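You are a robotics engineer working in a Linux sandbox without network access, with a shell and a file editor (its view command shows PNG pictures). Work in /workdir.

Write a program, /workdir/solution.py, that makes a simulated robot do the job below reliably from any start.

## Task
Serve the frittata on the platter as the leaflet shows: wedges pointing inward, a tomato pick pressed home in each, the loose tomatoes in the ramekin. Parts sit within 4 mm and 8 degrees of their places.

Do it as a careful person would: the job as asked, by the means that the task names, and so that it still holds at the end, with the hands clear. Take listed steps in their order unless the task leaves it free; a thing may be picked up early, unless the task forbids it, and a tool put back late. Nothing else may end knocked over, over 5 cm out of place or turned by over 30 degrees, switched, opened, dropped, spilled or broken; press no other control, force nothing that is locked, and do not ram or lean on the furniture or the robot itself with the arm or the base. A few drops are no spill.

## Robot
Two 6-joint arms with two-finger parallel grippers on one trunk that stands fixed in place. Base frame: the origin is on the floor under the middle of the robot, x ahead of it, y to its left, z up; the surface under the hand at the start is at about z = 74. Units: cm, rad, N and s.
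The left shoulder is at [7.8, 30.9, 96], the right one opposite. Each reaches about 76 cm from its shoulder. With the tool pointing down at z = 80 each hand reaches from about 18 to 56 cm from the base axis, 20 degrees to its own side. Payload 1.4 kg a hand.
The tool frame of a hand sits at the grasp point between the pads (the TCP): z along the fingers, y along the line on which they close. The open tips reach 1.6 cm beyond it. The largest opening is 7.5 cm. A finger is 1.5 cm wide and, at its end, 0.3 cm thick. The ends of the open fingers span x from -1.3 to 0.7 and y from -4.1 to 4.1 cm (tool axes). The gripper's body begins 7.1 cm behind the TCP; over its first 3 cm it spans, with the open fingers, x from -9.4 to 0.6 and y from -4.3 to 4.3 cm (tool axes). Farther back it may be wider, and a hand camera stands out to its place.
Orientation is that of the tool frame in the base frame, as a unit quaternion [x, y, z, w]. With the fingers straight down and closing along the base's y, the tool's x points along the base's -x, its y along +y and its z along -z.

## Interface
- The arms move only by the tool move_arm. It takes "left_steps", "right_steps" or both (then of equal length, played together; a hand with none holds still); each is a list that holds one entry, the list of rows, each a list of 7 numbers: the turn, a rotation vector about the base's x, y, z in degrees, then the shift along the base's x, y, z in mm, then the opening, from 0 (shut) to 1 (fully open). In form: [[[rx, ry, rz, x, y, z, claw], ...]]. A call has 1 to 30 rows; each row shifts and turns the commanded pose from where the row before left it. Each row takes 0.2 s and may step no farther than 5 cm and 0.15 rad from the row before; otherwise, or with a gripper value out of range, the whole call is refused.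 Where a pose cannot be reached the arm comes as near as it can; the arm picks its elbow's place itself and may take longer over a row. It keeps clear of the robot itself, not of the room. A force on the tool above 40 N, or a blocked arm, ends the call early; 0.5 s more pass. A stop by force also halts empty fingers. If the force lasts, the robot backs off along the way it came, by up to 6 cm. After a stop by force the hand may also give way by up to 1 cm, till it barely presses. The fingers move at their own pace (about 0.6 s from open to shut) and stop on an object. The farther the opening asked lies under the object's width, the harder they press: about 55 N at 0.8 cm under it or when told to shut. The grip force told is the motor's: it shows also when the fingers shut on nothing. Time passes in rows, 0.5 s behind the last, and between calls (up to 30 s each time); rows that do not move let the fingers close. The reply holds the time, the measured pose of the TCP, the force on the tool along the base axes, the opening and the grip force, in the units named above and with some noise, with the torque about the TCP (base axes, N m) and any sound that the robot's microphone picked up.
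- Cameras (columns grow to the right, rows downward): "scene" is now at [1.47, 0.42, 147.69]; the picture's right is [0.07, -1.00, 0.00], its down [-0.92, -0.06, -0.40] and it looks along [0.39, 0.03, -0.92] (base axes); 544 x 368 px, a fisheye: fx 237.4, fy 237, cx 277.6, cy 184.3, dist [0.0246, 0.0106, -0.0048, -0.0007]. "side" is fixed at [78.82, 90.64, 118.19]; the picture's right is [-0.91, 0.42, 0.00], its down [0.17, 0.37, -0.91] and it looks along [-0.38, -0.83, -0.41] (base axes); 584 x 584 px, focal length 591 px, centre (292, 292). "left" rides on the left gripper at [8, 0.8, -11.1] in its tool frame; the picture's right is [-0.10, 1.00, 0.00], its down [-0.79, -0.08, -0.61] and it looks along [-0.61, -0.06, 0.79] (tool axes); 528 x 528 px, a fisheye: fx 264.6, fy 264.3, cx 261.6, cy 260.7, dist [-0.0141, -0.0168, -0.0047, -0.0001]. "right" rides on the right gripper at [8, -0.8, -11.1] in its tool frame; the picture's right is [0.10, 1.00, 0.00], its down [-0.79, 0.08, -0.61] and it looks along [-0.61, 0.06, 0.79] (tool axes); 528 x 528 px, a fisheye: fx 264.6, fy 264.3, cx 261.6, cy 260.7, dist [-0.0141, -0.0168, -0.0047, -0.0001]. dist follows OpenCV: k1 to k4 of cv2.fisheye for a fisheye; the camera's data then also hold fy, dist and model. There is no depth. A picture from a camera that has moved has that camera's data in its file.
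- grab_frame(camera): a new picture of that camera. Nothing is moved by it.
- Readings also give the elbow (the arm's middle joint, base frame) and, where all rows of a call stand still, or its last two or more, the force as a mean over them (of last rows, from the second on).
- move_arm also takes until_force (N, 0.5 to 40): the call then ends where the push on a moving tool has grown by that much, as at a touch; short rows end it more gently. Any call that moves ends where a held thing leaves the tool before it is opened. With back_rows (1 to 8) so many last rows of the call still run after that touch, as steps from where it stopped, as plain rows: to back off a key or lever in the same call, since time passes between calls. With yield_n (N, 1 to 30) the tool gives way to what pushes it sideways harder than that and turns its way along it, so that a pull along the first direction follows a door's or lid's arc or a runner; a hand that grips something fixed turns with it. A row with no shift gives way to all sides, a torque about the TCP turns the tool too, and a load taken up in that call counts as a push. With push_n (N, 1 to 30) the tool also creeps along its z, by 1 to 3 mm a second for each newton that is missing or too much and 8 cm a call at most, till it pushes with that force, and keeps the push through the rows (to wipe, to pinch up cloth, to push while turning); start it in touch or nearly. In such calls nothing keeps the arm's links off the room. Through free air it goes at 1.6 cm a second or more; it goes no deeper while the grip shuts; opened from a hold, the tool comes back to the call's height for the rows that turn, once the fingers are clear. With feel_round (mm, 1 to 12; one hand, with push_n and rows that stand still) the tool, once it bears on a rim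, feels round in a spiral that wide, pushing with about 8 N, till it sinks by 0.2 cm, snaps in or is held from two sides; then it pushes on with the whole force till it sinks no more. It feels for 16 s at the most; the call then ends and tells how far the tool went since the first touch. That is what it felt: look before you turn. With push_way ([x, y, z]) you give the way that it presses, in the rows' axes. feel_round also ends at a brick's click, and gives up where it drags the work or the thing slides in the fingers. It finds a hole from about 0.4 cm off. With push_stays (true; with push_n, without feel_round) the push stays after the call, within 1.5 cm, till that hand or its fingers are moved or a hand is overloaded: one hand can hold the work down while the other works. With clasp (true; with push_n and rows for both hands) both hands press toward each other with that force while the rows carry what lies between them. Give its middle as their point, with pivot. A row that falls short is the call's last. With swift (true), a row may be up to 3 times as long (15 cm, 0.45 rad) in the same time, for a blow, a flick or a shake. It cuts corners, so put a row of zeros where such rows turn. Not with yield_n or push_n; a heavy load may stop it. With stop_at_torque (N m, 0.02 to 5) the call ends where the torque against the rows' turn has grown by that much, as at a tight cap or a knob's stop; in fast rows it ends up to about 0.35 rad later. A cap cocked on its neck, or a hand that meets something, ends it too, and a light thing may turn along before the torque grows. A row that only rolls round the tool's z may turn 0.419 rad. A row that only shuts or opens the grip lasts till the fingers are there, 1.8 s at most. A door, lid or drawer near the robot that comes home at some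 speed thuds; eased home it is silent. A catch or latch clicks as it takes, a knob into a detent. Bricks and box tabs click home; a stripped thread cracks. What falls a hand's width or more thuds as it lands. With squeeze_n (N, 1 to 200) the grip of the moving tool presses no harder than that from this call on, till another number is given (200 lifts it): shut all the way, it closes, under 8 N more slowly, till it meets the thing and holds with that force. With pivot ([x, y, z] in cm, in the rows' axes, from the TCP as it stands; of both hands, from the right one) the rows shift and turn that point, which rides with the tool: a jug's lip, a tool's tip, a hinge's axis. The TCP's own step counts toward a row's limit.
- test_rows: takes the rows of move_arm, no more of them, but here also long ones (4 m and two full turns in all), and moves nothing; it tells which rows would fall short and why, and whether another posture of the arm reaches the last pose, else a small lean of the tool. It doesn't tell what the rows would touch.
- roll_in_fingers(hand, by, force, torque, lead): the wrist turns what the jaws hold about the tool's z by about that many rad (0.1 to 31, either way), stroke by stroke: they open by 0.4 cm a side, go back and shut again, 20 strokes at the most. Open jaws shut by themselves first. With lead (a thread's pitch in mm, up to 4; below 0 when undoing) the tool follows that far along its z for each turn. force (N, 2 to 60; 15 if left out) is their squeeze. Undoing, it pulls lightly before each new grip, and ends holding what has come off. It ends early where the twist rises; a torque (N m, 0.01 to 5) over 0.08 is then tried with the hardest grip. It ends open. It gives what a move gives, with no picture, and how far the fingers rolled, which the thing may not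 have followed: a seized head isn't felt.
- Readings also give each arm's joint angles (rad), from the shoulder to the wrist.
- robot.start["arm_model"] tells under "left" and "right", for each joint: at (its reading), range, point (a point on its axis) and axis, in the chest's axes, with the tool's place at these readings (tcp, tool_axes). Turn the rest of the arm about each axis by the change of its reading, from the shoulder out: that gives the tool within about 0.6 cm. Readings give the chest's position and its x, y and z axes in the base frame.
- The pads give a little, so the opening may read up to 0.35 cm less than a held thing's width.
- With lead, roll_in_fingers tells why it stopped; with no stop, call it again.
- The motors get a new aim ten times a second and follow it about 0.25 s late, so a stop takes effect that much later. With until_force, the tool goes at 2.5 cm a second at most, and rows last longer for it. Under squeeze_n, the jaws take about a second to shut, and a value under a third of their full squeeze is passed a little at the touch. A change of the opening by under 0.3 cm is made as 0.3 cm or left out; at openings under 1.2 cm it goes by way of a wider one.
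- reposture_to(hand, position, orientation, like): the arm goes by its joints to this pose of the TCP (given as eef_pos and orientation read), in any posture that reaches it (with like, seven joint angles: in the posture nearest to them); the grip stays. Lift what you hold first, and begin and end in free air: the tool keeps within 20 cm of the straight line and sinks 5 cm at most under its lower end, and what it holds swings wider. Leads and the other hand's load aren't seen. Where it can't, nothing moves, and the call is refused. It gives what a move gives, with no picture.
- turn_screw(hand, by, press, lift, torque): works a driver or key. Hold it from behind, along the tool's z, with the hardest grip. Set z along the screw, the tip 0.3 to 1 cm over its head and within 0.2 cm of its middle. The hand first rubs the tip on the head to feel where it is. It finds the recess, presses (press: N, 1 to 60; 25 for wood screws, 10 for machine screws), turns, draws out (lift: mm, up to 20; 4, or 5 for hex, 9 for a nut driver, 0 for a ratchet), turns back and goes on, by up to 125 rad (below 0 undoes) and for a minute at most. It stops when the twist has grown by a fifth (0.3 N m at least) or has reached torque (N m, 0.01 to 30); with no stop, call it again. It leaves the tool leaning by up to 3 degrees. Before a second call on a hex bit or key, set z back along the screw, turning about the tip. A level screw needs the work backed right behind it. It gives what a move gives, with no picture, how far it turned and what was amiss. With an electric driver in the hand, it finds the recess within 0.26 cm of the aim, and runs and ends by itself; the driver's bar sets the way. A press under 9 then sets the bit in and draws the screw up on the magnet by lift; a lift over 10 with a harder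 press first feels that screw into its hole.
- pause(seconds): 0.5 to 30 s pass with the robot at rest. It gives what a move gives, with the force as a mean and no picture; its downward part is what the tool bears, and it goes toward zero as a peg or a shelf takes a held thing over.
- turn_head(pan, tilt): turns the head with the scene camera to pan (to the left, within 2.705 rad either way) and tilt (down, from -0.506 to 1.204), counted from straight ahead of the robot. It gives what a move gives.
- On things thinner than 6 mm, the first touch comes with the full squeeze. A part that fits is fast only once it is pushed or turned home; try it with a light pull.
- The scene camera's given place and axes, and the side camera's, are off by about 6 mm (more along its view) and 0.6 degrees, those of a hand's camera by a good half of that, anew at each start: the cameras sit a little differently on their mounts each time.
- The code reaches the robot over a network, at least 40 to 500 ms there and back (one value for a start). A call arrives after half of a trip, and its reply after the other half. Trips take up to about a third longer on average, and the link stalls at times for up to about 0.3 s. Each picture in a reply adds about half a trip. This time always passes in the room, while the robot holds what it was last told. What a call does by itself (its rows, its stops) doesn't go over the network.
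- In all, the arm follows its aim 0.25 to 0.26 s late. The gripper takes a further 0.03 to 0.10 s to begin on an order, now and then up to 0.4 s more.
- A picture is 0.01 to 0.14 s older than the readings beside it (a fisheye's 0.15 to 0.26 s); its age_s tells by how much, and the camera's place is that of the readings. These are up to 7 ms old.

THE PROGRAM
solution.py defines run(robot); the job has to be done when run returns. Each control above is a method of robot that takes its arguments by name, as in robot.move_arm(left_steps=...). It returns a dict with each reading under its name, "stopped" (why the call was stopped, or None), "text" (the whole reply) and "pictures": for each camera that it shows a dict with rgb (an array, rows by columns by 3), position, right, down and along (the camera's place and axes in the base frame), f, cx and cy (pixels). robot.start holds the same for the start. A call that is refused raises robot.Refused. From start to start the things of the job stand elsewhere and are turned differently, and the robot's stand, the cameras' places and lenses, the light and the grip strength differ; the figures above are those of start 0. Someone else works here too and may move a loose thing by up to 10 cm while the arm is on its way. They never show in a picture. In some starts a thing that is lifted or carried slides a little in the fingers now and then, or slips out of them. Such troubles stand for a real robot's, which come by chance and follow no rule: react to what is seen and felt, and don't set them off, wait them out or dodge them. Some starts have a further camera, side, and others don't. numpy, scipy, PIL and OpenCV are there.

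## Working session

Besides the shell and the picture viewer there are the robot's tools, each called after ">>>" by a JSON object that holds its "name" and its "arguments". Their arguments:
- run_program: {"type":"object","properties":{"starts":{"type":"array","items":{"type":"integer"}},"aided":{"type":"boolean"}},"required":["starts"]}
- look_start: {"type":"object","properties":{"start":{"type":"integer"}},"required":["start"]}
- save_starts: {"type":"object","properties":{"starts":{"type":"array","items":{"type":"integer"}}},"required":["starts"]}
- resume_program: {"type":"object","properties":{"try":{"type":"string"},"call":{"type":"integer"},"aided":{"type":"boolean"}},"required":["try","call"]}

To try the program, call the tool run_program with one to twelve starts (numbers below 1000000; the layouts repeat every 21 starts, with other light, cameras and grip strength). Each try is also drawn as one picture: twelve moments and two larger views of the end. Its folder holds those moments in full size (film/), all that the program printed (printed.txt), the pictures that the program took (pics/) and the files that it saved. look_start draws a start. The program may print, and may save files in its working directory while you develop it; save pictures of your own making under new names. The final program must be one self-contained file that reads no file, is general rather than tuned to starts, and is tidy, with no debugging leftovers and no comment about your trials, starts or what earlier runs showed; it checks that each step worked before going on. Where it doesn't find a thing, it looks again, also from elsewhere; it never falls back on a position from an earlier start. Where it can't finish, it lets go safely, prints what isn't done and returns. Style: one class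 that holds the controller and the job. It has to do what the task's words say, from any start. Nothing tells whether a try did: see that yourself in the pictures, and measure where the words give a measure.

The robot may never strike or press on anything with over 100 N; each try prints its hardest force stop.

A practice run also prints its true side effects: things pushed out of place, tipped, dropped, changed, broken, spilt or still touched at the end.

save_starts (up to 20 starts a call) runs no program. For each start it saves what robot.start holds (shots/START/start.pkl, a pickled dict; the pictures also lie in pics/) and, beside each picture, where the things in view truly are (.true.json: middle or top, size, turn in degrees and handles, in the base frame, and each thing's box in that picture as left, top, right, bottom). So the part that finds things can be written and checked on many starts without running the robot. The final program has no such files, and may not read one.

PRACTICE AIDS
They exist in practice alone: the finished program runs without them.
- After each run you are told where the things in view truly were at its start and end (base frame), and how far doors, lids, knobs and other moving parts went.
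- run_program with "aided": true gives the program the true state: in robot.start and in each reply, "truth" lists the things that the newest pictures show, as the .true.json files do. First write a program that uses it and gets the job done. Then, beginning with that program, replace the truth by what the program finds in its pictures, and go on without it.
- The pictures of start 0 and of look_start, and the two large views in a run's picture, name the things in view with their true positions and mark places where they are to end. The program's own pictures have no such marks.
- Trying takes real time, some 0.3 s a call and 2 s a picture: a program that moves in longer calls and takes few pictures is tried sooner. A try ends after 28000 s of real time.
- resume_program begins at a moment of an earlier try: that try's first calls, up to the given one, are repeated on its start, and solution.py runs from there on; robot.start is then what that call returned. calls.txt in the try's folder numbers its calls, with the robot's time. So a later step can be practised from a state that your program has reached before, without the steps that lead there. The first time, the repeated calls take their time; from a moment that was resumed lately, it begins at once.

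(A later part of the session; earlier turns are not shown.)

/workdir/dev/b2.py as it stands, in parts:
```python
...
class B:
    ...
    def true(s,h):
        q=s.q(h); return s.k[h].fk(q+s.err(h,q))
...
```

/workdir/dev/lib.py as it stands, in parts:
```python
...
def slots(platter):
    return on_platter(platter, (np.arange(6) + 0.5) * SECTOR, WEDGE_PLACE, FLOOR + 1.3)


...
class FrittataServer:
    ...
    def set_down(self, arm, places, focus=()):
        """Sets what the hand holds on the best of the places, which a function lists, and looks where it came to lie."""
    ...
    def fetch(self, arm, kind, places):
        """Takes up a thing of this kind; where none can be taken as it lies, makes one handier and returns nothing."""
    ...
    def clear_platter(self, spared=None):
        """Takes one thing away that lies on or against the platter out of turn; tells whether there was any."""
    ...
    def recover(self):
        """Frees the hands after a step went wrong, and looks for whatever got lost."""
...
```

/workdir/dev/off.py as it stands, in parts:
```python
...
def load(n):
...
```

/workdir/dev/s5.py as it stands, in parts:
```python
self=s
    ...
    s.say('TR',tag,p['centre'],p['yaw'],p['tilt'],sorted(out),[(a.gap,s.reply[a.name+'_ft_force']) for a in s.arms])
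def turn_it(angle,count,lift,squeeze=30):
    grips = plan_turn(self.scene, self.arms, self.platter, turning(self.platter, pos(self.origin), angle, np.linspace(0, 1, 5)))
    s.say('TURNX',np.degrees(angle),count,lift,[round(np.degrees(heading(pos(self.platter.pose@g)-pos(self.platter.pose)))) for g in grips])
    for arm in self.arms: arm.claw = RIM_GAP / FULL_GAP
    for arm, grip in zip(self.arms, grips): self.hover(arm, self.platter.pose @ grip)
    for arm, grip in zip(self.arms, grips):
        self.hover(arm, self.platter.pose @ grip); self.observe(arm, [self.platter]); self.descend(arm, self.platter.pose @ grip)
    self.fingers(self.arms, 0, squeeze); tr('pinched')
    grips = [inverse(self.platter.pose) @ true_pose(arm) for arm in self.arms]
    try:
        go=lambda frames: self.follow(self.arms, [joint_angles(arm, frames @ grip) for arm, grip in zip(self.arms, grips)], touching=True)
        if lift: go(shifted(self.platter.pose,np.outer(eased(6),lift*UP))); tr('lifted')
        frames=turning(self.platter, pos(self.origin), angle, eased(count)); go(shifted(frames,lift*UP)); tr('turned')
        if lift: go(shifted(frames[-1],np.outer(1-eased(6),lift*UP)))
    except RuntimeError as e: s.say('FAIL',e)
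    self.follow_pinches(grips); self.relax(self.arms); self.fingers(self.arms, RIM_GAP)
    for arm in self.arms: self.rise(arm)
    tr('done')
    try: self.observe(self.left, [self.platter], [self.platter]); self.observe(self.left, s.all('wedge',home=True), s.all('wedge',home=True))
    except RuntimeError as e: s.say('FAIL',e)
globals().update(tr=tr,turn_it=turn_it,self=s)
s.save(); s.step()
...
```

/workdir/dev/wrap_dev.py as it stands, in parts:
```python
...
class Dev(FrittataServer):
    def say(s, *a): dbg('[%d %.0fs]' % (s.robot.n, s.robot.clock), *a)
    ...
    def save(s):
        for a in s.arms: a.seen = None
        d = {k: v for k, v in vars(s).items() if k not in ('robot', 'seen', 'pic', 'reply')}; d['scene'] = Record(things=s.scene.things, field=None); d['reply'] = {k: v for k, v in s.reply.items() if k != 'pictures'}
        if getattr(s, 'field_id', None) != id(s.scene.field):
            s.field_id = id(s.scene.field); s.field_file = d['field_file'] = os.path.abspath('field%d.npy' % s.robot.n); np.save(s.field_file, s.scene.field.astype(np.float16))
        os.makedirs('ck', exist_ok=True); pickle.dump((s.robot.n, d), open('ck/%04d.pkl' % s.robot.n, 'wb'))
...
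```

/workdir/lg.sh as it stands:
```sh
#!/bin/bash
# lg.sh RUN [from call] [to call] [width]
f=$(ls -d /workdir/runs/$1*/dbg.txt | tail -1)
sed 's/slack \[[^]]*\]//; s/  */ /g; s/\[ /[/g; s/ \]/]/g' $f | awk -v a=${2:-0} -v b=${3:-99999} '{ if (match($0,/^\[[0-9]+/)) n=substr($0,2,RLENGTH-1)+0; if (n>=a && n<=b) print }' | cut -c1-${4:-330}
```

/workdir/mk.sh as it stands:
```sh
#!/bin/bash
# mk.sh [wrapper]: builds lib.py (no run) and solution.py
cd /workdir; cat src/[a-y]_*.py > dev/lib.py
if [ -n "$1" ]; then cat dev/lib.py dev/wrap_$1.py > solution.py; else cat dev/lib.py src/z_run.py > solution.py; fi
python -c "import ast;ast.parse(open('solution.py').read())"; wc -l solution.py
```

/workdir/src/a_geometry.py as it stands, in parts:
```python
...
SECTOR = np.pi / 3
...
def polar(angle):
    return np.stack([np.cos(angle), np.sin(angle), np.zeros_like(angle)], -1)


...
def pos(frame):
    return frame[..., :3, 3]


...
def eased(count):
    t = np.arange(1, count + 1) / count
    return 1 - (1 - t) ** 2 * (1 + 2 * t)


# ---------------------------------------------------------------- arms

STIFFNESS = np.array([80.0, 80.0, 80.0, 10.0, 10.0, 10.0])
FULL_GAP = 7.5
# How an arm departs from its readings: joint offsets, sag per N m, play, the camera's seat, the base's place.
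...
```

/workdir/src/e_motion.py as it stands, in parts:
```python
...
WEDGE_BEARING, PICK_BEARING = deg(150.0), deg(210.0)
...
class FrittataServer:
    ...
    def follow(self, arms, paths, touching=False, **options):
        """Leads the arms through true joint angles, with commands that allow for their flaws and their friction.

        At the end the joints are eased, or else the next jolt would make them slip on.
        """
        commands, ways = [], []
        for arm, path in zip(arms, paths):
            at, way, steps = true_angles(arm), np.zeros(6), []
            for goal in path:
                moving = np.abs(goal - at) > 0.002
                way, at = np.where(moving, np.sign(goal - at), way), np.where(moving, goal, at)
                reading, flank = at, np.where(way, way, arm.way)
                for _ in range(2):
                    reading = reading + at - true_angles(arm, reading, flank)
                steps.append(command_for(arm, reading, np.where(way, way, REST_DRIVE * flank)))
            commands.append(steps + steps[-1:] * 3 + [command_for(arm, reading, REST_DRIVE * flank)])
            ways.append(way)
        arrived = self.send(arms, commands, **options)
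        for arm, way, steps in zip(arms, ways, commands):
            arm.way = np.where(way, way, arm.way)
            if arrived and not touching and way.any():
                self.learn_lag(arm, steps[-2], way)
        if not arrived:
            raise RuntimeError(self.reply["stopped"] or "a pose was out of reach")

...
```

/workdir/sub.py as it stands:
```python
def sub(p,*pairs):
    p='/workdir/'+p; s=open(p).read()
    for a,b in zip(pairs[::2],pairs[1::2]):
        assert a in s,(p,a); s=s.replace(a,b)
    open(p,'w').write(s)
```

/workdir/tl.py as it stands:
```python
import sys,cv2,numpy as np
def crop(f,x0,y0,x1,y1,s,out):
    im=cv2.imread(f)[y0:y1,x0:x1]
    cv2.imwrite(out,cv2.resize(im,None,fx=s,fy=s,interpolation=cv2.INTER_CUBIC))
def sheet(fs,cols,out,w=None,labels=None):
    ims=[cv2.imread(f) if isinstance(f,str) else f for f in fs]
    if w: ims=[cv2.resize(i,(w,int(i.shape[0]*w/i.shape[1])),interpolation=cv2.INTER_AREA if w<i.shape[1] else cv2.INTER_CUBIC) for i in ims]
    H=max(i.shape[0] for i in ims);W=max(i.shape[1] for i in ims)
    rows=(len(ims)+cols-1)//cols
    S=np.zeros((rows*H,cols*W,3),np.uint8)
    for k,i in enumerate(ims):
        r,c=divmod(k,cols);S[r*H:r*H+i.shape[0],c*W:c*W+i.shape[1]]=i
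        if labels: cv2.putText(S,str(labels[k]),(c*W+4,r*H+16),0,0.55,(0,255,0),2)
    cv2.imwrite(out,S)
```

```bash
cd /workdir; ls runs/024_start2 runs/021_start8; for r in 021_start8 021_start0 024_start2 024_start3; do echo $r; tail -c 900 runs/$r/printed.txt; done; grep -h " TR \|TURNX" runs/024_start2/dbg.txt | cut -c1-260 | head -60
```

```text
runs/021_start8:
calls.txt
ck
dbg.txt
field48.npy
film
film.png
follow.pkl
obs
ov
pics
printed.txt
solution.py

runs/024_start2:
calls.txt
ck
dbg.txt
field48.npy
film
film.png
follow.pkl
obs
ov
pics
printed.txt
solution.py
021_start8
trying again: stopped in row 5 (left hand): the held thing left the tool; the commanded pose is now the measured one
trying again: stopped in row 9 (left hand): the held thing left the tool; the commanded pose is now the measured one
trying again: stopped in row 7 (right hand): the force on the tool passed its limit at 40 N (the readings are from after the stop); the commanded pose is now the measured one
trying again: the pick did not go home
trying again: the pick has shifted
trying again: the pick did not go home
calls 723 {'ramekin': 1, 'tomato': 4, 'wedge': 6, 'pick': 0} real 1592
021_start0
trying again: the platter is not where it was
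trying again: stopped in row 15 (left hand): the held thing left the tool; the commanded pose is now the measured one
trying again: stopped in row 7 (left hand): the held thing left the tool; the commanded pose is now the measured one
trying again: the tomato is not where it was
trying again: stopped in row 6 (left hand): the held thing left the tool; the commanded pose is now the measured one
trying again: the tomato is not where it was
calls 551 {'ramekin': 1, 'tomato': 0, 'wedge': 2, 'pick': 0} real 1317
024_start2
calls 422 {'ramekin': 0, 'tomato': 0, 'wedge': 2, 'pick': 0} real 907
024_start3
calls 438 {'ramekin': 0, 'tomato': 0, 'wedge': 2, 'pick': 0} real 799
[169 463s] TURNX 59.99999999999999 22 0 [69, -167]
[186 508s] TR pinched [56.6, -9.1, 74.8] -90.0 0 [(1, 90, [0.3, 0.4], 1), (2, 150, [0.3, -0.1], 1)] [(0.32, [3.5, -0.3, -0.1]), (0.4, [-2.6, -1.1, -0.1])]
[188 515s] TR turned [56.3, -8.9, 74.8] -38.0 0 [(1, 142, [0.1, 0.2], -2), (2, 202, [-0.5, -0.2], -1)] [(0.25, [0.8, 1.3, -0.9]), (0.43, [-2.4, 0.3, -1.2])]
[193 524s] TR done [56.3, -8.9, 74.8] -38.0 0 [(1, 142, [0.1, 0.2], -2), (2, 202, [-0.5, -0.2], -1)] [(1.94, [0.9, -1.7, -0.6]), (2.02, [-3.1, 0.4, -0.5])]
[195 524s] TURNX -59.99999999999999 22 0 [161, -102]
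[212 567s] TR pinched [56.3, -8.9, 74.8] -38.0 0 [(1, 142, [-0.1, 0.0], -2), (2, 202, [-0.5, -0.2], -1)] [(0.32, [-0.4, -0.4, -0.3]), (0.25, [5.7, -0.4, -0.1])]
[214 574s] TR turned [56.3, -7.8, 74.8] -90.0 0 [(1, 90, [0.1, 0.4], -5), (2, 150, [-0.7, -0.8], -5)] [(0.32, [-0.9, 0.9, -0.4]), (0.25, [2.0, 0.7, 0.4])]
[219 583s] TR done [56.3, -7.8, 74.8] -90.0 0 [(1, 90, [-0.5, 0.0], -3), (2, 150, [-0.7, -0.8], -5)] [(2.05, [-5.2, 0.9, -0.2]), (2.05, [-0.6, 0.3, -0.7])]
[221 583s] TURNX 59.99999999999999 88 0 [77, -159]
[237 625s] TR pinched [56.4, -7.8, 74.8] -90.0 0 [(1, 90, [-0.5, 0.1], -3), (2, 150, [-0.6, -0.7], -5)] [(0.36, [3.4, -0.5, -0.5]), (0.4, [-0.1, 0.3, -0.1])]
[242 648s] TR turned [56.6, -8.8, 74.8] -35.0 0 [(1, 145, [-0.4, -0.0], -3), (2, 205, [-0.6, -0.9], -5)] [(0.32, [2.9, -0.3, -0.1]), (0.32, [2.7, -0.6, 0.6])]
[247 656s] TR done [56.6, -8.8, 74.8] -35.0 0 [(1, 145, [-0.4, -0.0], -3), (2, 205, [-0.6, -0.9], -5)] [(2.02, [-0.9, 1.2, -0.5]), (2.02, [2.9, 0.5, -0.7])]
[249 656s] TURNX -59.99999999999999 88 0 [159, -107]
[262 688s] TR pinched [56.6, -8.7, 74.8] -35.0 0 [(1, 145, [-0.5, 0.1], -3), (2, 205, [-0.5, -0.8], -5)] [(0.29, [-0.8, 0.2, 0.0]), (0.4, [1.6, -0.3, 1.0])]
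[267 710s] TR turned [57.3, -8.0, 74.8] -89.0 0 [(1, 91, [-0.5, 0.0], -3), (2, 151, [-0.5, -0.8], -5)] [(0.25, [-9.7, 2.2, -0.9]), (0.4, [1.7, -1.7, 1.1])]
[272 720s] TR done [57.3, -8.0, 74.8] -89.0 0 [(1, 91, [-0.5, -0.1], -2), (2, 151, [-0.5, -0.8], -5)] [(1.94, [1.9, 0.4, -0.5]), (1.94, [0.0, -0.4, -0.4])]
[274 720s] TURNX 59.99999999999999 8 0 [69, -167]
[290 761s] TR pinched [57.3, -8.0, 74.8] -89.0 0 [(1, 91, [-0.5, -0.1], -2), (2, 151, [-0.5, -0.8], -5)] [(0.36, [2.3, -0.3, -0.7]), (0.32, [-0.9, 0.4, 0.1])]
[292 766s] TR turned [56.7, -9.2, 74.8] -37.0 0 [(1, 143, [-0.6, 0.2], -4), (2, 203, [-0.6, -0.9], -7)] [(0.32, [-0.7, 4.1, -2.6]), (0.32, [-1.0, -0.6, -1.0])]
[297 774s] TR done [56.7, -9.2, 74.8] -37.0 0 [(1, 143, [-0.6, 0.2], -4), (2, 203, [-0.6, -0.9], -7)] [(2.05, [0.8, -1.1, -0.6]), (2.05, [-4.4, 0.5, -0.5])]
[299 774s] TURNX -59.99999999999999 8 0 [159, -107]
[313 809s] TR pinched [56.7, -9.2, 74.8] -37.0 0 [(1, 143, [-0.6, 0.1], -3), (2, 203, [-0.6, -0.9], -7)] [(0.32, [-1.2, 1.0, 0.2]), (0.36, [-5.3, -1.3, 0.8])]
[315 813s] TR turned [57.4, -7.6, 74.8] -86.0 0 [(1, 94, [-0.4, 1.0], -1), (2, 154, [-0.7, -1.2], -10)] [(0.29, [-0.9, 2.3, -1.3]), (0.5, [1.3, -1.2, 0.2])]
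[320 822s] TR done [57.4, -7.6, 74.8] -86.0 0 [(1, 94, [-0.7, 0.9], 0), (2, 154, [-0.7, -1.2], -10)] [(1.98, [0.0, 0.1, -0.6]), (1.98, [-0.8, 1.4, -0.7])]
[322 822s] TURNX 59.99999999999999 22 0.8 [82, -166]
[335 854s] TR pinched [57.4, -7.6, 74.8] -86.0 0 [(1, 94, [-0.7, 0.9], 0), (2, 154, [-0.7, -1.2], -10)] [(0.4, [-2.0, 1.0, 1.0]), (0.25, [0.0, 2.2, 0.4])]
[337 858s] TR lifted [57.2, -7.6, 74.8] -85.0 0 [(1, 95, [-0.8, 0.8], -1), (2, 155, [-0.7, -1.4], -10)] [(0.4, [4.5, -1.7, -2.0]), (0.25, [4.3, 2.1, -5.3])]
[339 864s] TR turned [56.3, -9.4, 74.8] -31.0 0 [(1, 149, [-0.8, 1.4], 1), (2, 209, [-0.7, -0.9], -8)] [(0.32, [-0.7, 1.3, -5.2]), (0.25, [-5.1, -0.2, -1.0])]
[345 876s] TR done [56.3, -9.4, 74.8] -31.0 0 [(1, 149, [-0.8, 1.5], 1), (2, 209, [-0.7, -0.9], -8)] [(2.02, [1.2, 0.3, -1.1]), (1.94, [-3.0, 0.7, -0.4])]
[347 876s] TURNX -59.99999999999999 22 0.8 [150, -105]
[362 912s] TR pinched [56.3, -9.4, 74.8] -31.0 0 [(1, 149, [-0.8, 1.4], 1), (2, 209, [-0.7, -0.9], -8)] [(0.43, [-1.3, -1.5, 0.3]), (0.47, [0.2, -0.5, -0.2])]
[364 915s] TR lifted [56.3, -9.4, 74.8] -31.0 0 [(1, 149, [-0.8, 1.4], 1), (2, 209, [-0.7, -0.9], -8)] [(0.43, [2.4, -2.7, -4.4]), (0.47, [2.1, 0.6, -1.9])]
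[366 922s] TR turned [56.4, -8.0, 74.8] -81.0 0 [(1, 99, [-0.6, 1.0], -3), (2, 159, [-0.7, -1.6], -14)] [(0.43, [-5.1, 2.5, -1.1]), (0.32, [0.1, -0.6, -4.7])]
[372 934s] TR done [56.4, -7.9, 74.8] -82.0 0 [(1, 98, [-0.8, 1.1], -2), (2, 158, [-0.8, -1.5], -14)] [(2.02, [2.2, -1.6, -1.0]), (2.02, [-0.5, -1.9, -1.0])]
[374 934s] TURNX 59.99999999999999 22 1.5 [87, -165]
[388 966s] TR pinched [56.4, -8.0, 74.8] -82.0 0 [(1, 98, [-0.7, 1.0], -3), (2, 158, [-0.8, -1.6], -14)] [(0.36, [2.7, -0.3, -0.5]), (0.4, [-0.1, 1.0, 0.4])]
[390 970s] TR lifted [56.2, -8.0, 75.1] -82.0 1 [(1, 98, [-0.7, 1.2], -2), (2, 158, [-0.8, -1.5], -13)] [(0.36, [-2.0, -0.2, -3.4]), (0.36, [3.2, 1.3, -7.5])]
[396 984s] TR done [56.9, -9.7, 74.8] -35.0 0 [(1, 145, [-0.7, 1.3], -2), (2, 205, [-0.7, -1.2], -11)] [(2.02, [1.6, -1.9, 0.1]), (2.05, [3.3, -0.9, -0.2])]
[398 984s] TURNX -59.99999999999999 22 1.5 [148, -107]
[412 1017s] TR pinched [57.0, -9.6, 74.8] -35.0 0 [(1, 145, [-0.8, 1.2], -2), (2, 205, [-0.8, -1.3], -12)] [(0.43, [-2.7, 3.0, -1.2]), (0.4, [-4.7, -1.5, 0.2])]
[414 1020s] TR lifted [57.0, -9.5, 74.9] -35.0 0 [(1, 145, [-0.8, 1.2], -2), (2, 205, [-0.8, -1.3], -12)] [(0.43, [4.4, -2.4, -4.6]), (0.36, [1.3, -0.1, -4.9])]
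[420 1034s] TR done [56.2, -7.9, 74.8] -67.0 0 [(1, 113, [-0.7, 1.0], -4), (2, 173, [-0.7, -1.5], -14)] [(2.05, [-1.4, 0.3, -0.8]), (2.02, [-1.0, 0.1, -0.5])]
```

```bash
cd /workdir; cat sub.py; python - <<'E'
from sub import sub
sub('src/e_motion.py', """                moving = np.abs(goal - at) > 0.002
""", """                moving = (np.abs(goal - at) > 0.002) | (way * (goal - at) > 0)
""")
sub('src/a_geometry.py', """    return 1 - (1 - t) ** 2 * (1 + 2 * t)
""", """    return 1 - (1 - t) ** 2 * (1 + 2 * t)


def steady(count):
    steps = np.minimum(np.arange(1, count + 1), np.arange(count, 0, -1)).clip(0, 8)
    return np.cumsum(steps) / steps.sum()
""")
E
cat > dev/s6.py <<'E'
src=open('/workdir/dev/s5.py').read().split("globals().update")[0].replace("eased(count)","steady(count)").replace("def turn_it(angle,count,lift,squeeze=30):","def turn_it(angle,count,lift,squeeze=30,by=np.zeros(3)):").replace("pos(self.origin)","(pos(self.origin)+by)")
exec(src)
globals().update(tr=tr,turn_it=turn_it,self=s)
def put(k):
    for i in range(4):
        try:
            places=lambda: Record(frames=slots(self.platter)[[k]],costs=np.zeros(1))
            w=self.fetch(self.left,'wedge',places())
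            if w: self.set_down(self.left,places,[self.platter]); w.home=True; break
        except RuntimeError as e: s.say('FAIL',e); s.recover()
s.save()
while s.clear_platter(): pass
def slot():
    return int(np.argmax(slots(s.platter)[:,:3,0]@polar(WEDGE_BEARING)))
for count in (236,236,116,116,56,56):
    put(slot()); turn_it(SECTOR,count,0)
turn_it(0,26,0,by=np.array([-3,0,0])); turn_it(0,26,0)
E
echo '{"script":"/workdir/dev/s6.py"}' > dev/cfg.json; ./mk.sh dev
```

```text
def sub(p,*pairs):
    p='/workdir/'+p; s=open(p).read()
    for a,b in zip(pairs[::2],pairs[1::2]):
        assert a in s,(p,a); s=s.replace(a,b)
    open(p,'w').write(s)
2058 solution.py
```

>>> {"name": "run_program", "arguments": {"starts": [2,8], "aided": true}}

```text
start 2: the program ran to its end; ended at 1403 s after 477 calls; force stops 0; side effects: none; picture: runs/025_start2/film.png
truly, at the start (base frame, cm): serving platter middle [56.5, -9.0, 74.8], turned -90.0 degrees; salad ramekin middle [72.1, -37.5, 75.7], turned 57.0 degrees; salad tomato middle [38.9, -13.2, 75.2], turned -94.0 degrees; salad tomato middle [34.1, -28.8, 75.2], turned -178.0 degrees; salad tomato middle [63.5, -49.9, 75.2], turned 36.0 degrees; salad tomato middle [33.1, -34.7, 75.2], turned -100.0 degrees; frittata wedge middle [34.8, 4.1, 75.3], turned -66.0 degrees; frittata wedge middle [70.5, 20.3, 75.3], turned -116.0 degrees; frittata wedge middle [37.9, 18.9, 75.3], turned 81.0 degrees; frittata wedge middle [48.8, 20.1, 76.5], turned 90.0 degrees; frittata wedge middle [59.8, 13.7, 76.5], turned 155.0 degrees; frittata wedge middle [58.0, 37.5, 75.3], turned 154.0 degrees; tomato pick middle [47.6, -40.4, 75.2], turned -85.0 degrees; tomato pick middle [66.9, -27.8,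 75.2], turned -75.0 degrees; tomato pick middle [30.7, -48.4, 75.2], turned -165.0 degrees; tomato pick middle [39.2, -26.3, 75.2], turned 79.0 degrees
truly, at the end (base frame, cm): serving platter middle [55.2, -9.3, 74.8], turned -161.0 degrees; salad ramekin middle [72.1, -37.5, 75.7], turned 57.0 degrees; salad tomato middle [38.8, -13.2, 75.2], turned -94.0 degrees; salad tomato middle [34.1, -28.8, 75.2], turned -178.0 degrees; salad tomato middle [63.5, -49.9, 75.2], turned 36.0 degrees; salad tomato middle [33.1, -34.7, 75.2], turned -100.0 degrees; frittata wedge middle [57.9, -21.5, 76.8], turned -60.0 degrees; frittata wedge middle [72.4, 18.4, 75.3], turned -141.0 degrees; frittata wedge middle [61.8, -16.0, 76.1], turned -45.0 degrees; frittata wedge middle [64.2, -7.3, 76.1], turned 13.0 degrees; frittata wedge middle [46.3, -12.2, 76.1], turned -161.0 degrees; frittata wedge middle [59.4, -18.8, 76.8], turned -60.0 degrees; tomato pick middle [47.6, -40.4, 75.2], turned -85.0 degrees; tomato pick middle [66.9, -27.8, 75.2], turned -75.0 degrees; tomato pick middle [30.7, -48.4, 75.2], turned -165.0 degrees; tomato pick middle [39.2, -26.3, 75.2], turned 79.0 degrees
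calls 477 {'ramekin': 0, 'tomato': 0, 'wedge': 3, 'pick': 0} real 1275

start 8: the program ran to its end; ended at 1156 s after 442 calls; force stops 0; side effects: none; picture: runs/025_start8/film.png
truly, at the start (base frame, cm): serving platter middle [56.5, 1.0, 74.8], turned -90.0 degrees; salad ramekin middle [64.9, -22.4, 75.7], turned -86.0 degrees; salad tomato middle [39.2, -34.0, 75.2], turned 94.0 degrees; salad tomato middle [39.2, -44.2, 75.2], turned 157.0 degrees; salad tomato middle [67.8, -33.1, 75.2], turned -81.0 degrees; salad tomato middle [51.1, -45.5, 75.2], turned 84.0 degrees; frittata wedge middle [48.0, 38.1, 76.5], turned 9.0 degrees; frittata wedge middle [49.3, 30.2, 76.5], turned 9.0 degrees; frittata wedge middle [36.4, 25.4, 75.3], turned 8.0 degrees; frittata wedge middle [61.9, 45.6, 75.7], turned -172.0 degrees; frittata wedge middle [66.2, 37.0, 76.5], turned -152.0 degrees; frittata wedge middle [64.1, 25.8, 76.5], turned -44.0 degrees; tomato pick middle [47.6, -26.8, 75.2], turned -47.0 degrees; tomato pick middle [54.7, -38.4, 75.2], turned -2.0 degrees; tomato pick middle [32.6, -36.8, 75.2], turned -25.0 degrees; tomato pick middle [31.4, -5.6, 75.2], turned -14.0 degrees
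truly, at the end (base frame, cm): serving platter middle [54.6, 1.1, 74.8], turned -115.0 degrees; salad ramekin middle [64.9, -22.4, 75.7], turned -86.0 degrees; salad tomato middle [39.2, -34.0, 75.2], turned 94.0 degrees; salad tomato middle [39.2, -44.2, 75.2], turned 157.0 degrees; salad tomato middle [67.8, -33.1, 75.2], turned -81.0 degrees; salad tomato middle [51.1, -45.5, 75.2], turned 84.0 degrees; frittata wedge middle [59.7, -6.8, 76.1], turned -57.0 degrees; frittata wedge middle [50.6, -7.3, 76.1], turned -115.0 degrees; frittata wedge middle [63.9, 0.5, 76.1], turned -4.0 degrees; frittata wedge middle [60.5, 7.7, 76.1], turned 47.0 degrees; frittata wedge middle [52.0, 9.4, 76.1], turned 111.0 degrees; frittata wedge middle [45.3, 0.2, 76.1], turned -176.0 degrees; tomato pick middle [47.6, -26.8, 75.2], turned -47.0 degrees; tomato pick middle [54.7, -38.4, 75.2], turned -2.0 degrees; tomato pick middle [32.6, -36.8, 75.2], turned -25.0 degrees; tomato pick middle [31.4, -5.6, 75.2], turned -14.0 degrees
calls 442 {'ramekin': 0, 'tomato': 0, 'wedge': 6, 'pick': 0} real 1138
```

```bash
cd /workdir; for r in 025_start8 025_start2; do ./lg.sh $r | grep " TR \|TURNX\|FAIL\|TEXT\|pinches" | grep -v "TR done" | cut -c1-250 | sed 's/\[(0\.[0-9]*, \[.*//' ; echo; done
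```

```text
[66 187s] TURNX 59.99999999999999 236 0 [101, -158]
[81 226s] TR pinched [56.5, 1.0, 74.8] -90.0 0 [(2, 150, [0.1, -0.0], 0)] 
[90 280s] TR turned [56.6, 0.8, 74.8] -32.0 0 [(2, 208, [0.0, -0.1], 0)] 
[90 280s] pinches [56.56 1.08 74.] 57.0 
[115 330s] TURNX 59.99999999999999 236 0 [102, -133]
[128 362s] TR pinched [56.6, 0.9, 74.8] -32.0 0 [(1, 148, [0.2, 0.2], 0), (2, 208, [0.1, -0.0], 0)] 
[137 416s] TR turned [56.5, 0.8, 74.8] 25.0 0 [(1, 205, [0.2, 0.2], 0), (2, 265, [0.1, -0.0], 0)] 
[137 416s] pinches [56.64 1.18 74.] 115.8 
[182 519s] TURNX 59.99999999999999 116 0 [102, -136]
[195 551s] TR pinched [56.6, 0.8, 74.8] 25.0 0 [(0, 145, [0.2, 0.0], 0), (1, 205, [0.3, 0.2], 0), (2, 265, [0.1, -0.0], 0)] 
[200 579s] TR turned [56.5, 0.8, 74.8] 80.0 0 [(0, 200, [0.1, 0.2], 0), (1, 260, [0.2, 0.2], 0), (2, 320, [0.2, 0.0], 0)] 
[200 579s] pinches [56.65 1.12 74.] 170.1 
[246 685s] TURNX 59.99999999999999 116 0 [100, -143]
[259 717s] TR pinched [56.6, 0.8, 74.8] 80.0 0 [(0, 200, [0.2, 0.0], 0), (1, 260, [0.2, 0.1], 0), (2, 320, [0.1, -0.0], 0), (5, 140, [0.2, 0.1], 0)] 
[264 744s] TR turned [56.7, 0.6, 74.8] 135.0 0 [(0, 255, [0.1, 0.1], 0), (1, 315, [0.3, -0.4], -3), (2, 15, [0.2, -1.4], -5), (5, 195, [0.3, 0.1], 1)] 
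[264 744s] pinches [56.64 0.85 74.] -134.5 
[307 841s] TURNX 59.99999999999999 56 0 [96, -145]
[322 878s] TR pinched [56.7, 0.6, 74.8] 135.0 0 [(0, 255, [0.1, 0.1], 0), (1, 315, [0.4, -0.3], -4), (2, 15, [0.3, -1.5], -5), (4, 135, [0.3, -0.1], 1), (5, 195, [0.2, 0.1], 0)] 
[325 892s] TR turned [56.8, 0.3, 74.8] -170.0 0 [(0, 310, [0.2, -0.2], -2), (1, 10, [0.2, -1.2], -11), (2, 70, [-0.3, -2.3], -12), (4, 190, [0.3, -0.0], 1), (5, 250, [0.2, 0.2], 1)] 
[325 892s] pinches [56.82 0.63 74.] -79.7 
[373 999s] TURNX 59.99999999999999 56 0 [103, -151]
[386 1034s] TR pinched [56.9, 0.3, 74.8] -170.0 0 [(0, 310, [0.2, -0.2], -2), (1, 10, [0.2, -1.2], -11), (2, 70, [-0.3, -2.3], -12), (3, 130, [0.3, 0.2], 0), (4, 190, [0.4, -0.0], 1), (5, 250, [0.2, 0.1], 1)] 
[389 1047s] TR turned [56.7, 0.5, 74.8] -115.0 0 [(0, 5, [0.1, -1.4], -9), (1, 65, [-0.6, -2.4], -18), (2, 125, [-0.7, -2.6], -14), (3, 185, [0.3, 0.1], -1), (4, 245, [0.2, -0.1], 1), (5, 305, [0.4, -0.3], -2)] 
[389 1047s] pinches [56.76 0.67 74.] -25.2 
[396 1055s] TURNX 0.0 26 0 [139, -99]
[411 1094s] TR pinched [56.7, 0.5, 74.8] -115.0 0 [(0, 5, [0.1, -1.4], -9), (1, 65, [-0.6, -2.4], -18), (2, 125, [-0.7, -2.5], -14), (3, 185, [0.3, 0.1], -1), (4, 245, [0.3, -0.0], 1), (5, 305, [0.4, -0.3], -2)] 
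[413 1101s] TR turned [54.6, 1.1, 74.8] -115.0 0 [(0, 5, [0.1, -1.4], -9), (1, 65, [-0.6, -2.5], -18), (2, 125, [-0.7, -2.5], -14), (3, 185, [0.3, 0.1], -1), (4, 245, [0.3, -0.0], 0), (5, 305, [0.3, -0.4], -2)] 
[413 1101s] pinches [54.74 1.27 74.] -25.2 
[420 1108s] TURNX 0.0 26 0 [142, -99]
[433 1140s] TR pinched [54.6, 1.1, 74.8] -115.0 0 [(0, 5, [0.1, -1.4], -9), (1, 65, [-0.6, -2.6], -18), (2, 125, [-0.7, -2.5], -14), (3, 185, [0.3, 0.1], -1), (4, 245, [0.2, -0.1], 0), (5, 305, [0.3, -0.4], -2)] 
[435 1147s] TR turned [54.6, 1.1, 74.8] -115.0 0 [(0, 5, [0.1, -1.4], -9), (1, 65, [-0.6, -2.6], -18), (2, 125, [-0.8, -2.6], -14), (3, 185, [0.3, 0.1], -1), (4, 245, [0.2, -0.1], 0), (5, 305, [0.3, -0.4], -2)] 
[435 1147s] pinches [54.88 1.16 74.] -25.3 

[68 205s] TURNX 59.99999999999999 236 0 [88, -167]
[82 241s] TR pinched [56.7, -9.1, 74.8] -89.0 0 [(2, 151, [0.3, 0.0], 1)] 
 TEXT 89 stopped in row 10 (left hand): the held thing left the tool; the commanded pose is now the measured one
[89 287s] FAIL stopped in row 10 (left hand): the held thing left the tool; the commanded pose is now the measured one
[89 287s] pinches [56.18 -9.04 74.] 43.9 
[114 342s] TURNX 59.99999999999999 236 0 [90, -149]
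[130 382s] TR pinched [56.9, -8.8, 74.8] -46.0 0 [(1, 134, [0.4, 0.0], 0), (2, 194, [0.3, -0.1], 0)] 
[139 438s] TR turned [56.8, -9.0, 74.8] 5.0 0 [(1, 185, [0.4, 0.1], 1), (2, 245, [0.3, 0.1], 1)] 
[139 438s] pinches [56.6 -8.91 74.] 96.7 
[165 498s] TURNX 59.99999999999999 116 0 [91, -156]
[180 537s] TR pinched [56.9, -9.0, 74.8] 5.0 0 [(0, 125, [0.3, 0.1], 0), (1, 185, [0.4, 0.1], 1), (2, 245, [0.3, -0.0], 1)] 
 TEXT 183 stopped in row 16 (left hand): the held thing left the tool; the commanded pose is now the measured one
[183 556s] FAIL stopped in row 16 (left hand): the held thing left the tool; the commanded pose is now the measured one
[183 556s] pinches [56.33 -9.16 74.] 128.9 
[212 621s] FAIL the wedge is not where it was
 TEXT 254 stopped in row 30 (left hand): the held thing left the tool; the commanded pose is now the measured one
[254 757s] FAIL stopped in row 30 (left hand): the held thing left the tool; the commanded pose is now the measured one
[269 809s] TURNX 59.99999999999999 116 0 [89, -163]
[289 872s] TR pinched [56.8, -9.3, 74.8] 37.0 0 [(0, 157, [0.3, -0.0], 0), (0, 157, [0.5, -4.1], -19), (1, 217, [0.3, 0.0], 1), (2, 277, [0.4, -0.2], -1), (5, 97, [2.3, 5.4], 42)] 
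[294 900s] TR turned [56.8, -9.4, 74.8] 92.0 0 [(0, 212, [0.3, -0.1], 0), (0, 212, [0.4, -4.2], -19), (1, 272, [0.3, -0.0], 0), (2, 332, [0.3, -1.0], -6), (5, 152, [2.3, 5.2], 42)] 
[294 900s] pinches [56.69 -9.12 74.] -177.6 
[307 935s] FAIL the wedge is not where it was
[320 982s] FAIL no free way for the left arm
[320 982s] FAIL no free way for the left arm
[320 982s] FAIL no free way for the left arm
[320 982s] TURNX 59.99999999999999 56 0 [90, -127]
[335 1028s] TR pinched [56.9, -9.4, 74.8] 92.0 0 [(0, 212, [0.4, -0.1], 0), (0, 212, [0.5, -4.2], -19), (1, 272, [0.3, -0.0], 0), (2, 332, [0.2, -0.9], -6), (5, 152, [2.4, 5.3], 42)] 
[338 1042s] TR turned [56.9, -9.3, 74.8] 145.0 0 [(0, 265, [0.4, 0.0], 0), (0, 265, [0.5, -4.2], -18), (1, 325, [0.3, -0.0], 1), (2, 25, [0.3, -1.0], -7), (5, 205, [2.2, 5.3], 42)] 
[338 1042s] pinches [56.84 -9.09 74.] -124.1 
[345 1052s] FAIL the wedge is not where it was
[348 1063s] FAIL the wedge is not where it was
[358 1099s] FAIL the wedge is not where it was
[405 1225s] TURNX 59.99999999999999 56 0 [90, -166]
[420 1264s] TR pinched [56.9, -9.3, 74.8] 145.0 0 [(0, 265, [0.4, 0.0], 0), (0, 265, [0.5, -4.1], -19), (1, 325, [0.4, 0.1], 0), (4, 145, [0.3, -0.0], 0), (5, 205, [2.2, 5.3], 42)] 
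[423 1278s] TR turned [56.8, -9.6, 74.8] -161.0 0 [(0, 319, [0.4, -4.5], -19), (0, 319, [0.4, -0.8], -4), (1, 19, [-0.0, -1.0], -5), (4, 199, [0.4, -0.1], 0), (5, 259, [2.5, 5.0], 41)] 
[423 1278s] pinches [56.68 -9.38 74.] -70.4 
[430 1287s] TURNX 0.0 26 0 [120, -113]
[444 1327s] TR pinched [56.8, -9.6, 74.8] -161.0 0 [(0, 319, [0.4, -4.5], -19), (0, 319, [0.4, -0.8], -4), (1, 19, [-0.0, -1.0], -5), (4, 199, [0.3, -0.1], 0), (5, 259, [2.5, 5.0], 41)] 
[446 1334s] TR turned [55.2, -9.3, 74.8] -161.0 0 [(0, 319, [0.3, -4.4], -19), (0, 319, [0.3, -0.7], -4), (1, 19, [0.1, -1.0], -6), (4, 199, [0.3, -0.2], 0), (5, 259, [2.4, 5.0], 41)] 
[446 1334s] pinches [55.19 -9.2 74.] -71.7 
[453 1343s] TURNX 0.0 26 0 [126, -107]
[468 1385s] TR pinched [55.2, -9.3, 74.8] -161.0 0 [(0, 319, [0.3, -4.4], -19), (0, 319, [0.3, -0.7], -4), (1, 19, [0.1, -1.0], -6), (4, 199, [0.3, -0.2], 0), (5, 259, [2.4, 5.0], 41)] 
[470 1392s] TR turned [55.2, -9.3, 74.8] -161.0 0 [(0, 319, [0.3, -4.4], -19), (0, 319, [0.3, -0.7], -4), (1, 19, [0.1, -1.0], -6), (4, 199, [0.3, -0.2], 0), (5, 259, [2.4, 5.0], 41)] 
[470 1392s] pinches [55.41 -9.15 74.] -71.4 
```

```bash
cd /workdir/dev; cat g4.py; cat off.py | head -40; python - <<'E'
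import json,glob
for i in range(20):
    T=json.load(open(f'/workdir/shots/{i}/pics/000_scene.true.json'))['things']
    p=[t for t in T if 'platter' in t['name']][0]; print(i,p['centre'],p['yaw'],end=' | ')
E
```

```text
from off import *
from g1 import ybt
def world(n):
    arms,views,things,T=pickle.load(open(f'/workdir/dev/w{n}.pkl','rb')); H=np.load(f'/workdir/dev/h{n}.npy')[-len(MAP):]; H[:10]=H[10]
    for t in things: t.home=False
    for a in arms: a.slack=np.zeros(6); a.load=None
    pl=things[0]; pl.pose=pose(np.eye(3),pos(pl.pose))
    return arms,Record(field=distance_field(H),things=things)
if __name__=='__main__':
  for n in map(int,sys.argv[1:]):
    arms,scene=world(n); L,R=arms; pl=scene.things[0]; t0=time.time(); out=[]
    for t in scene.things:
        if t.kind in FIXTURES: continue
        arm=L if t.kind=='wedge' else R
        places={'wedge':Record(frames=slots(pl)[2:3],costs=[0]),'ramekin':ramekin_places(pl)}.get(t.kind)
        p=None if on_its_side(t) else plan_grasp(scene,arm,t,places); s='%s%.1f'%(t.kind[0],p.cost) if p else t.kind[0]+'-'
        if not p or p.cost>5:
            p=plan_grasp(scene,arm,t,spare_places(scene,arm,arm,t)); s+='/S%.1f'%p.cost if p else '/S-'
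            if not p and t.kind=='wedge':
                p=plan_shove(scene,arm,t); s+='/P%.1f'%p.cost if p else '/P-'
            if not p or p.cost>8: s+='(%.0f,%.0f)'%tuple(pos(t.pose)[:2])
        out.append(s)
    t1=time.time()
    g=plan_turn(scene,arms,pl,turning(pl,pos(pl.pose),SECTOR,np.linspace(0,1,5)))
    print(n,'%.0fs'%(t1-t0),' '.join(out),'| turn %.0fs'%(time.time()-t1),g and [(round(np.degrees(heading(pos(x)))%360),ybt(rot(x),a,apply(pl.pose,pos(x)))) for a,x in zip(arms,g)],flush=True)
import sys,glob,pickle,json,time,copy; sys.path.insert(0,'/workdir'); sys.path.insert(0,'/workdir/dev')
from lib import *
from tl import sheet
np.set_printoptions(precision=2,suppress=True,linewidth=200)
def load(n):
    f=sorted(glob.glob(f'/workdir/runs/01[2-5]_start{n}/log.pkl'))[-1]; D=pickle.load(open(f,'rb'))
    arms=[read_arm(D['start'],h) for h in HANDS]; views=[]; truth=[]
    for d in D['log']:
        for a,st in zip(arms,d['arms']): vars(a).update({k:st[k] for k in('seat','reading','way','gap')})
        i=HANDS.index(d['hand']); views.append(make_view(d['pic'],arms[i],arms[1-i])); truth+=d.get('truth') or []
    for f in glob.glob(f'/workdir/shots/{n}/pics/*.true.json'): truth+=json.load(open(f))['things']
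    T=[]
    for t in truth:
        if not any(norm(np.array(t['centre'])-u['centre'])<1 and t['name']==u['name'] for u in T): T.append(t)
    return D,arms,views,T
def gam(rgb): return (255*(np.clip(rgb[...,::-1],0,255)/255.)**.75).astype(np.uint8)
def ortho(views,z=0,res=.15,med=True,box=(16,90,-64,70)):
    P=np.stack(np.meshgrid(np.arange(box[1],box[0],-res),np.arange(box[3],box[2],-res),[TABLE+z],indexing='ij'),-1)[:,:,0]; S=0;W=1e-9
    for v in views:
        px,seen=in_sight(v,P); d=P-pos(v.eye); w=(seen*(-d[...,2]/norm(d)**3*1e3)**2)[...,None]; S=S+w*sample(v.rgb,px); W=W+w
    return gam(S/W)
def draw(v,things=(),sight=(),k=2,mask=True):
    im=cv2.resize(gam(v.rgb),None,fx=k,fy=k,interpolation=cv2.INTER_CUBIC)
    if mask:
        m=cv2.resize((v.depth<1e3).astype(np.uint8),im.shape[1::-1],interpolation=0); im[cv2.morphologyEx(m,cv2.MORPH_GRADIENT,np.ones((2,2)))>0]=(255,0,255)
    for part,T in parts_of(things):
        P,_=outline(part,apply(inverse(T),pos(v.eye))); cv2.polylines(im,[np.int32((project(v,apply(T,P)).clip(-2000,2000)*k-.5)*16)],True,(255,255,0),1,cv2.LINE_AA,4)
    for *_,s in sight:
        if s.view is v:
            for g,st,e in zip(s.pixels,s.strength,misses(s)[0]): cv2.circle(im,tuple(np.int32((g*k-.5)*16)),20,(0,255,0) if st>.08 and abs(e)<1.2 else (0,0,255),-1,cv2.LINE_AA,4)
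    return im

def topview(views,things,z=1.9,res=.12,box=(16,86,-60,56)):
    im=ortho(views,z,res,box=box)
    for t in things:
        for part in SHAPES[t.kind]:
            P=apply(t.pose,part.points); uv=np.c_[(box[3]-P[:,1]),(box[1]-P[:,0])]/res; cv2.polylines(im,[cv2.convexHull(np.int32(uv*16))],True,(255,255,0) if t.pose[2,2]>.98 or t.kind!='wedge' else (0,0,255),1,cv2.LINE_AA,4)
        cv2.putText(im,'%.2f'%t.match,(int((box[3]-t.pose[1,3])/res)+8,int((box[1]-t.pose[0,3])/res)-8),0,.4,(255,0,0),1,cv2.LINE_AA)
    return im
0 [56.5, 1.0, 74.8] -90.0 | 1 [56.5, -4.0, 74.8] -90.0 | 2 [56.5, -9.0, 74.8] -90.0 | 3 [56.5, -9.0, 74.8] -90.0 | 4 [56.5, -9.0, 74.8] -90.0 | 5 [56.5, 1.0, 74.8] -90.0 | 6 [56.5, -4.0, 74.8] -90.0 | 7 [56.7, 2.2, 74.8] -89.0 | 8 [56.5, 1.0, 74.8] -90.0 | 9 [57.6, 2.3, 74.8] -90.0 | 10 [56.5, 1.0, 74.8] -90.0 | 11 [56.5, 6.0, 74.8] -90.0 | 12 [56.5, -4.0, 74.8] -90.0 | 13 [56.5, 1.0, 74.8] -90.0 | 14 [56.5, -4.0, 74.8] -90.0 | 15 [56.5, 1.0, 74.8] -90.0 | 16 [56.5, -4.0, 74.8] -90.0 | 17 [56.5, 1.0, 74.8] -90.0 | 18 [56.5, 1.0, 74.8] -90.0 | 19 [56.5, 6.0, 74.8] -90.0 | 
```

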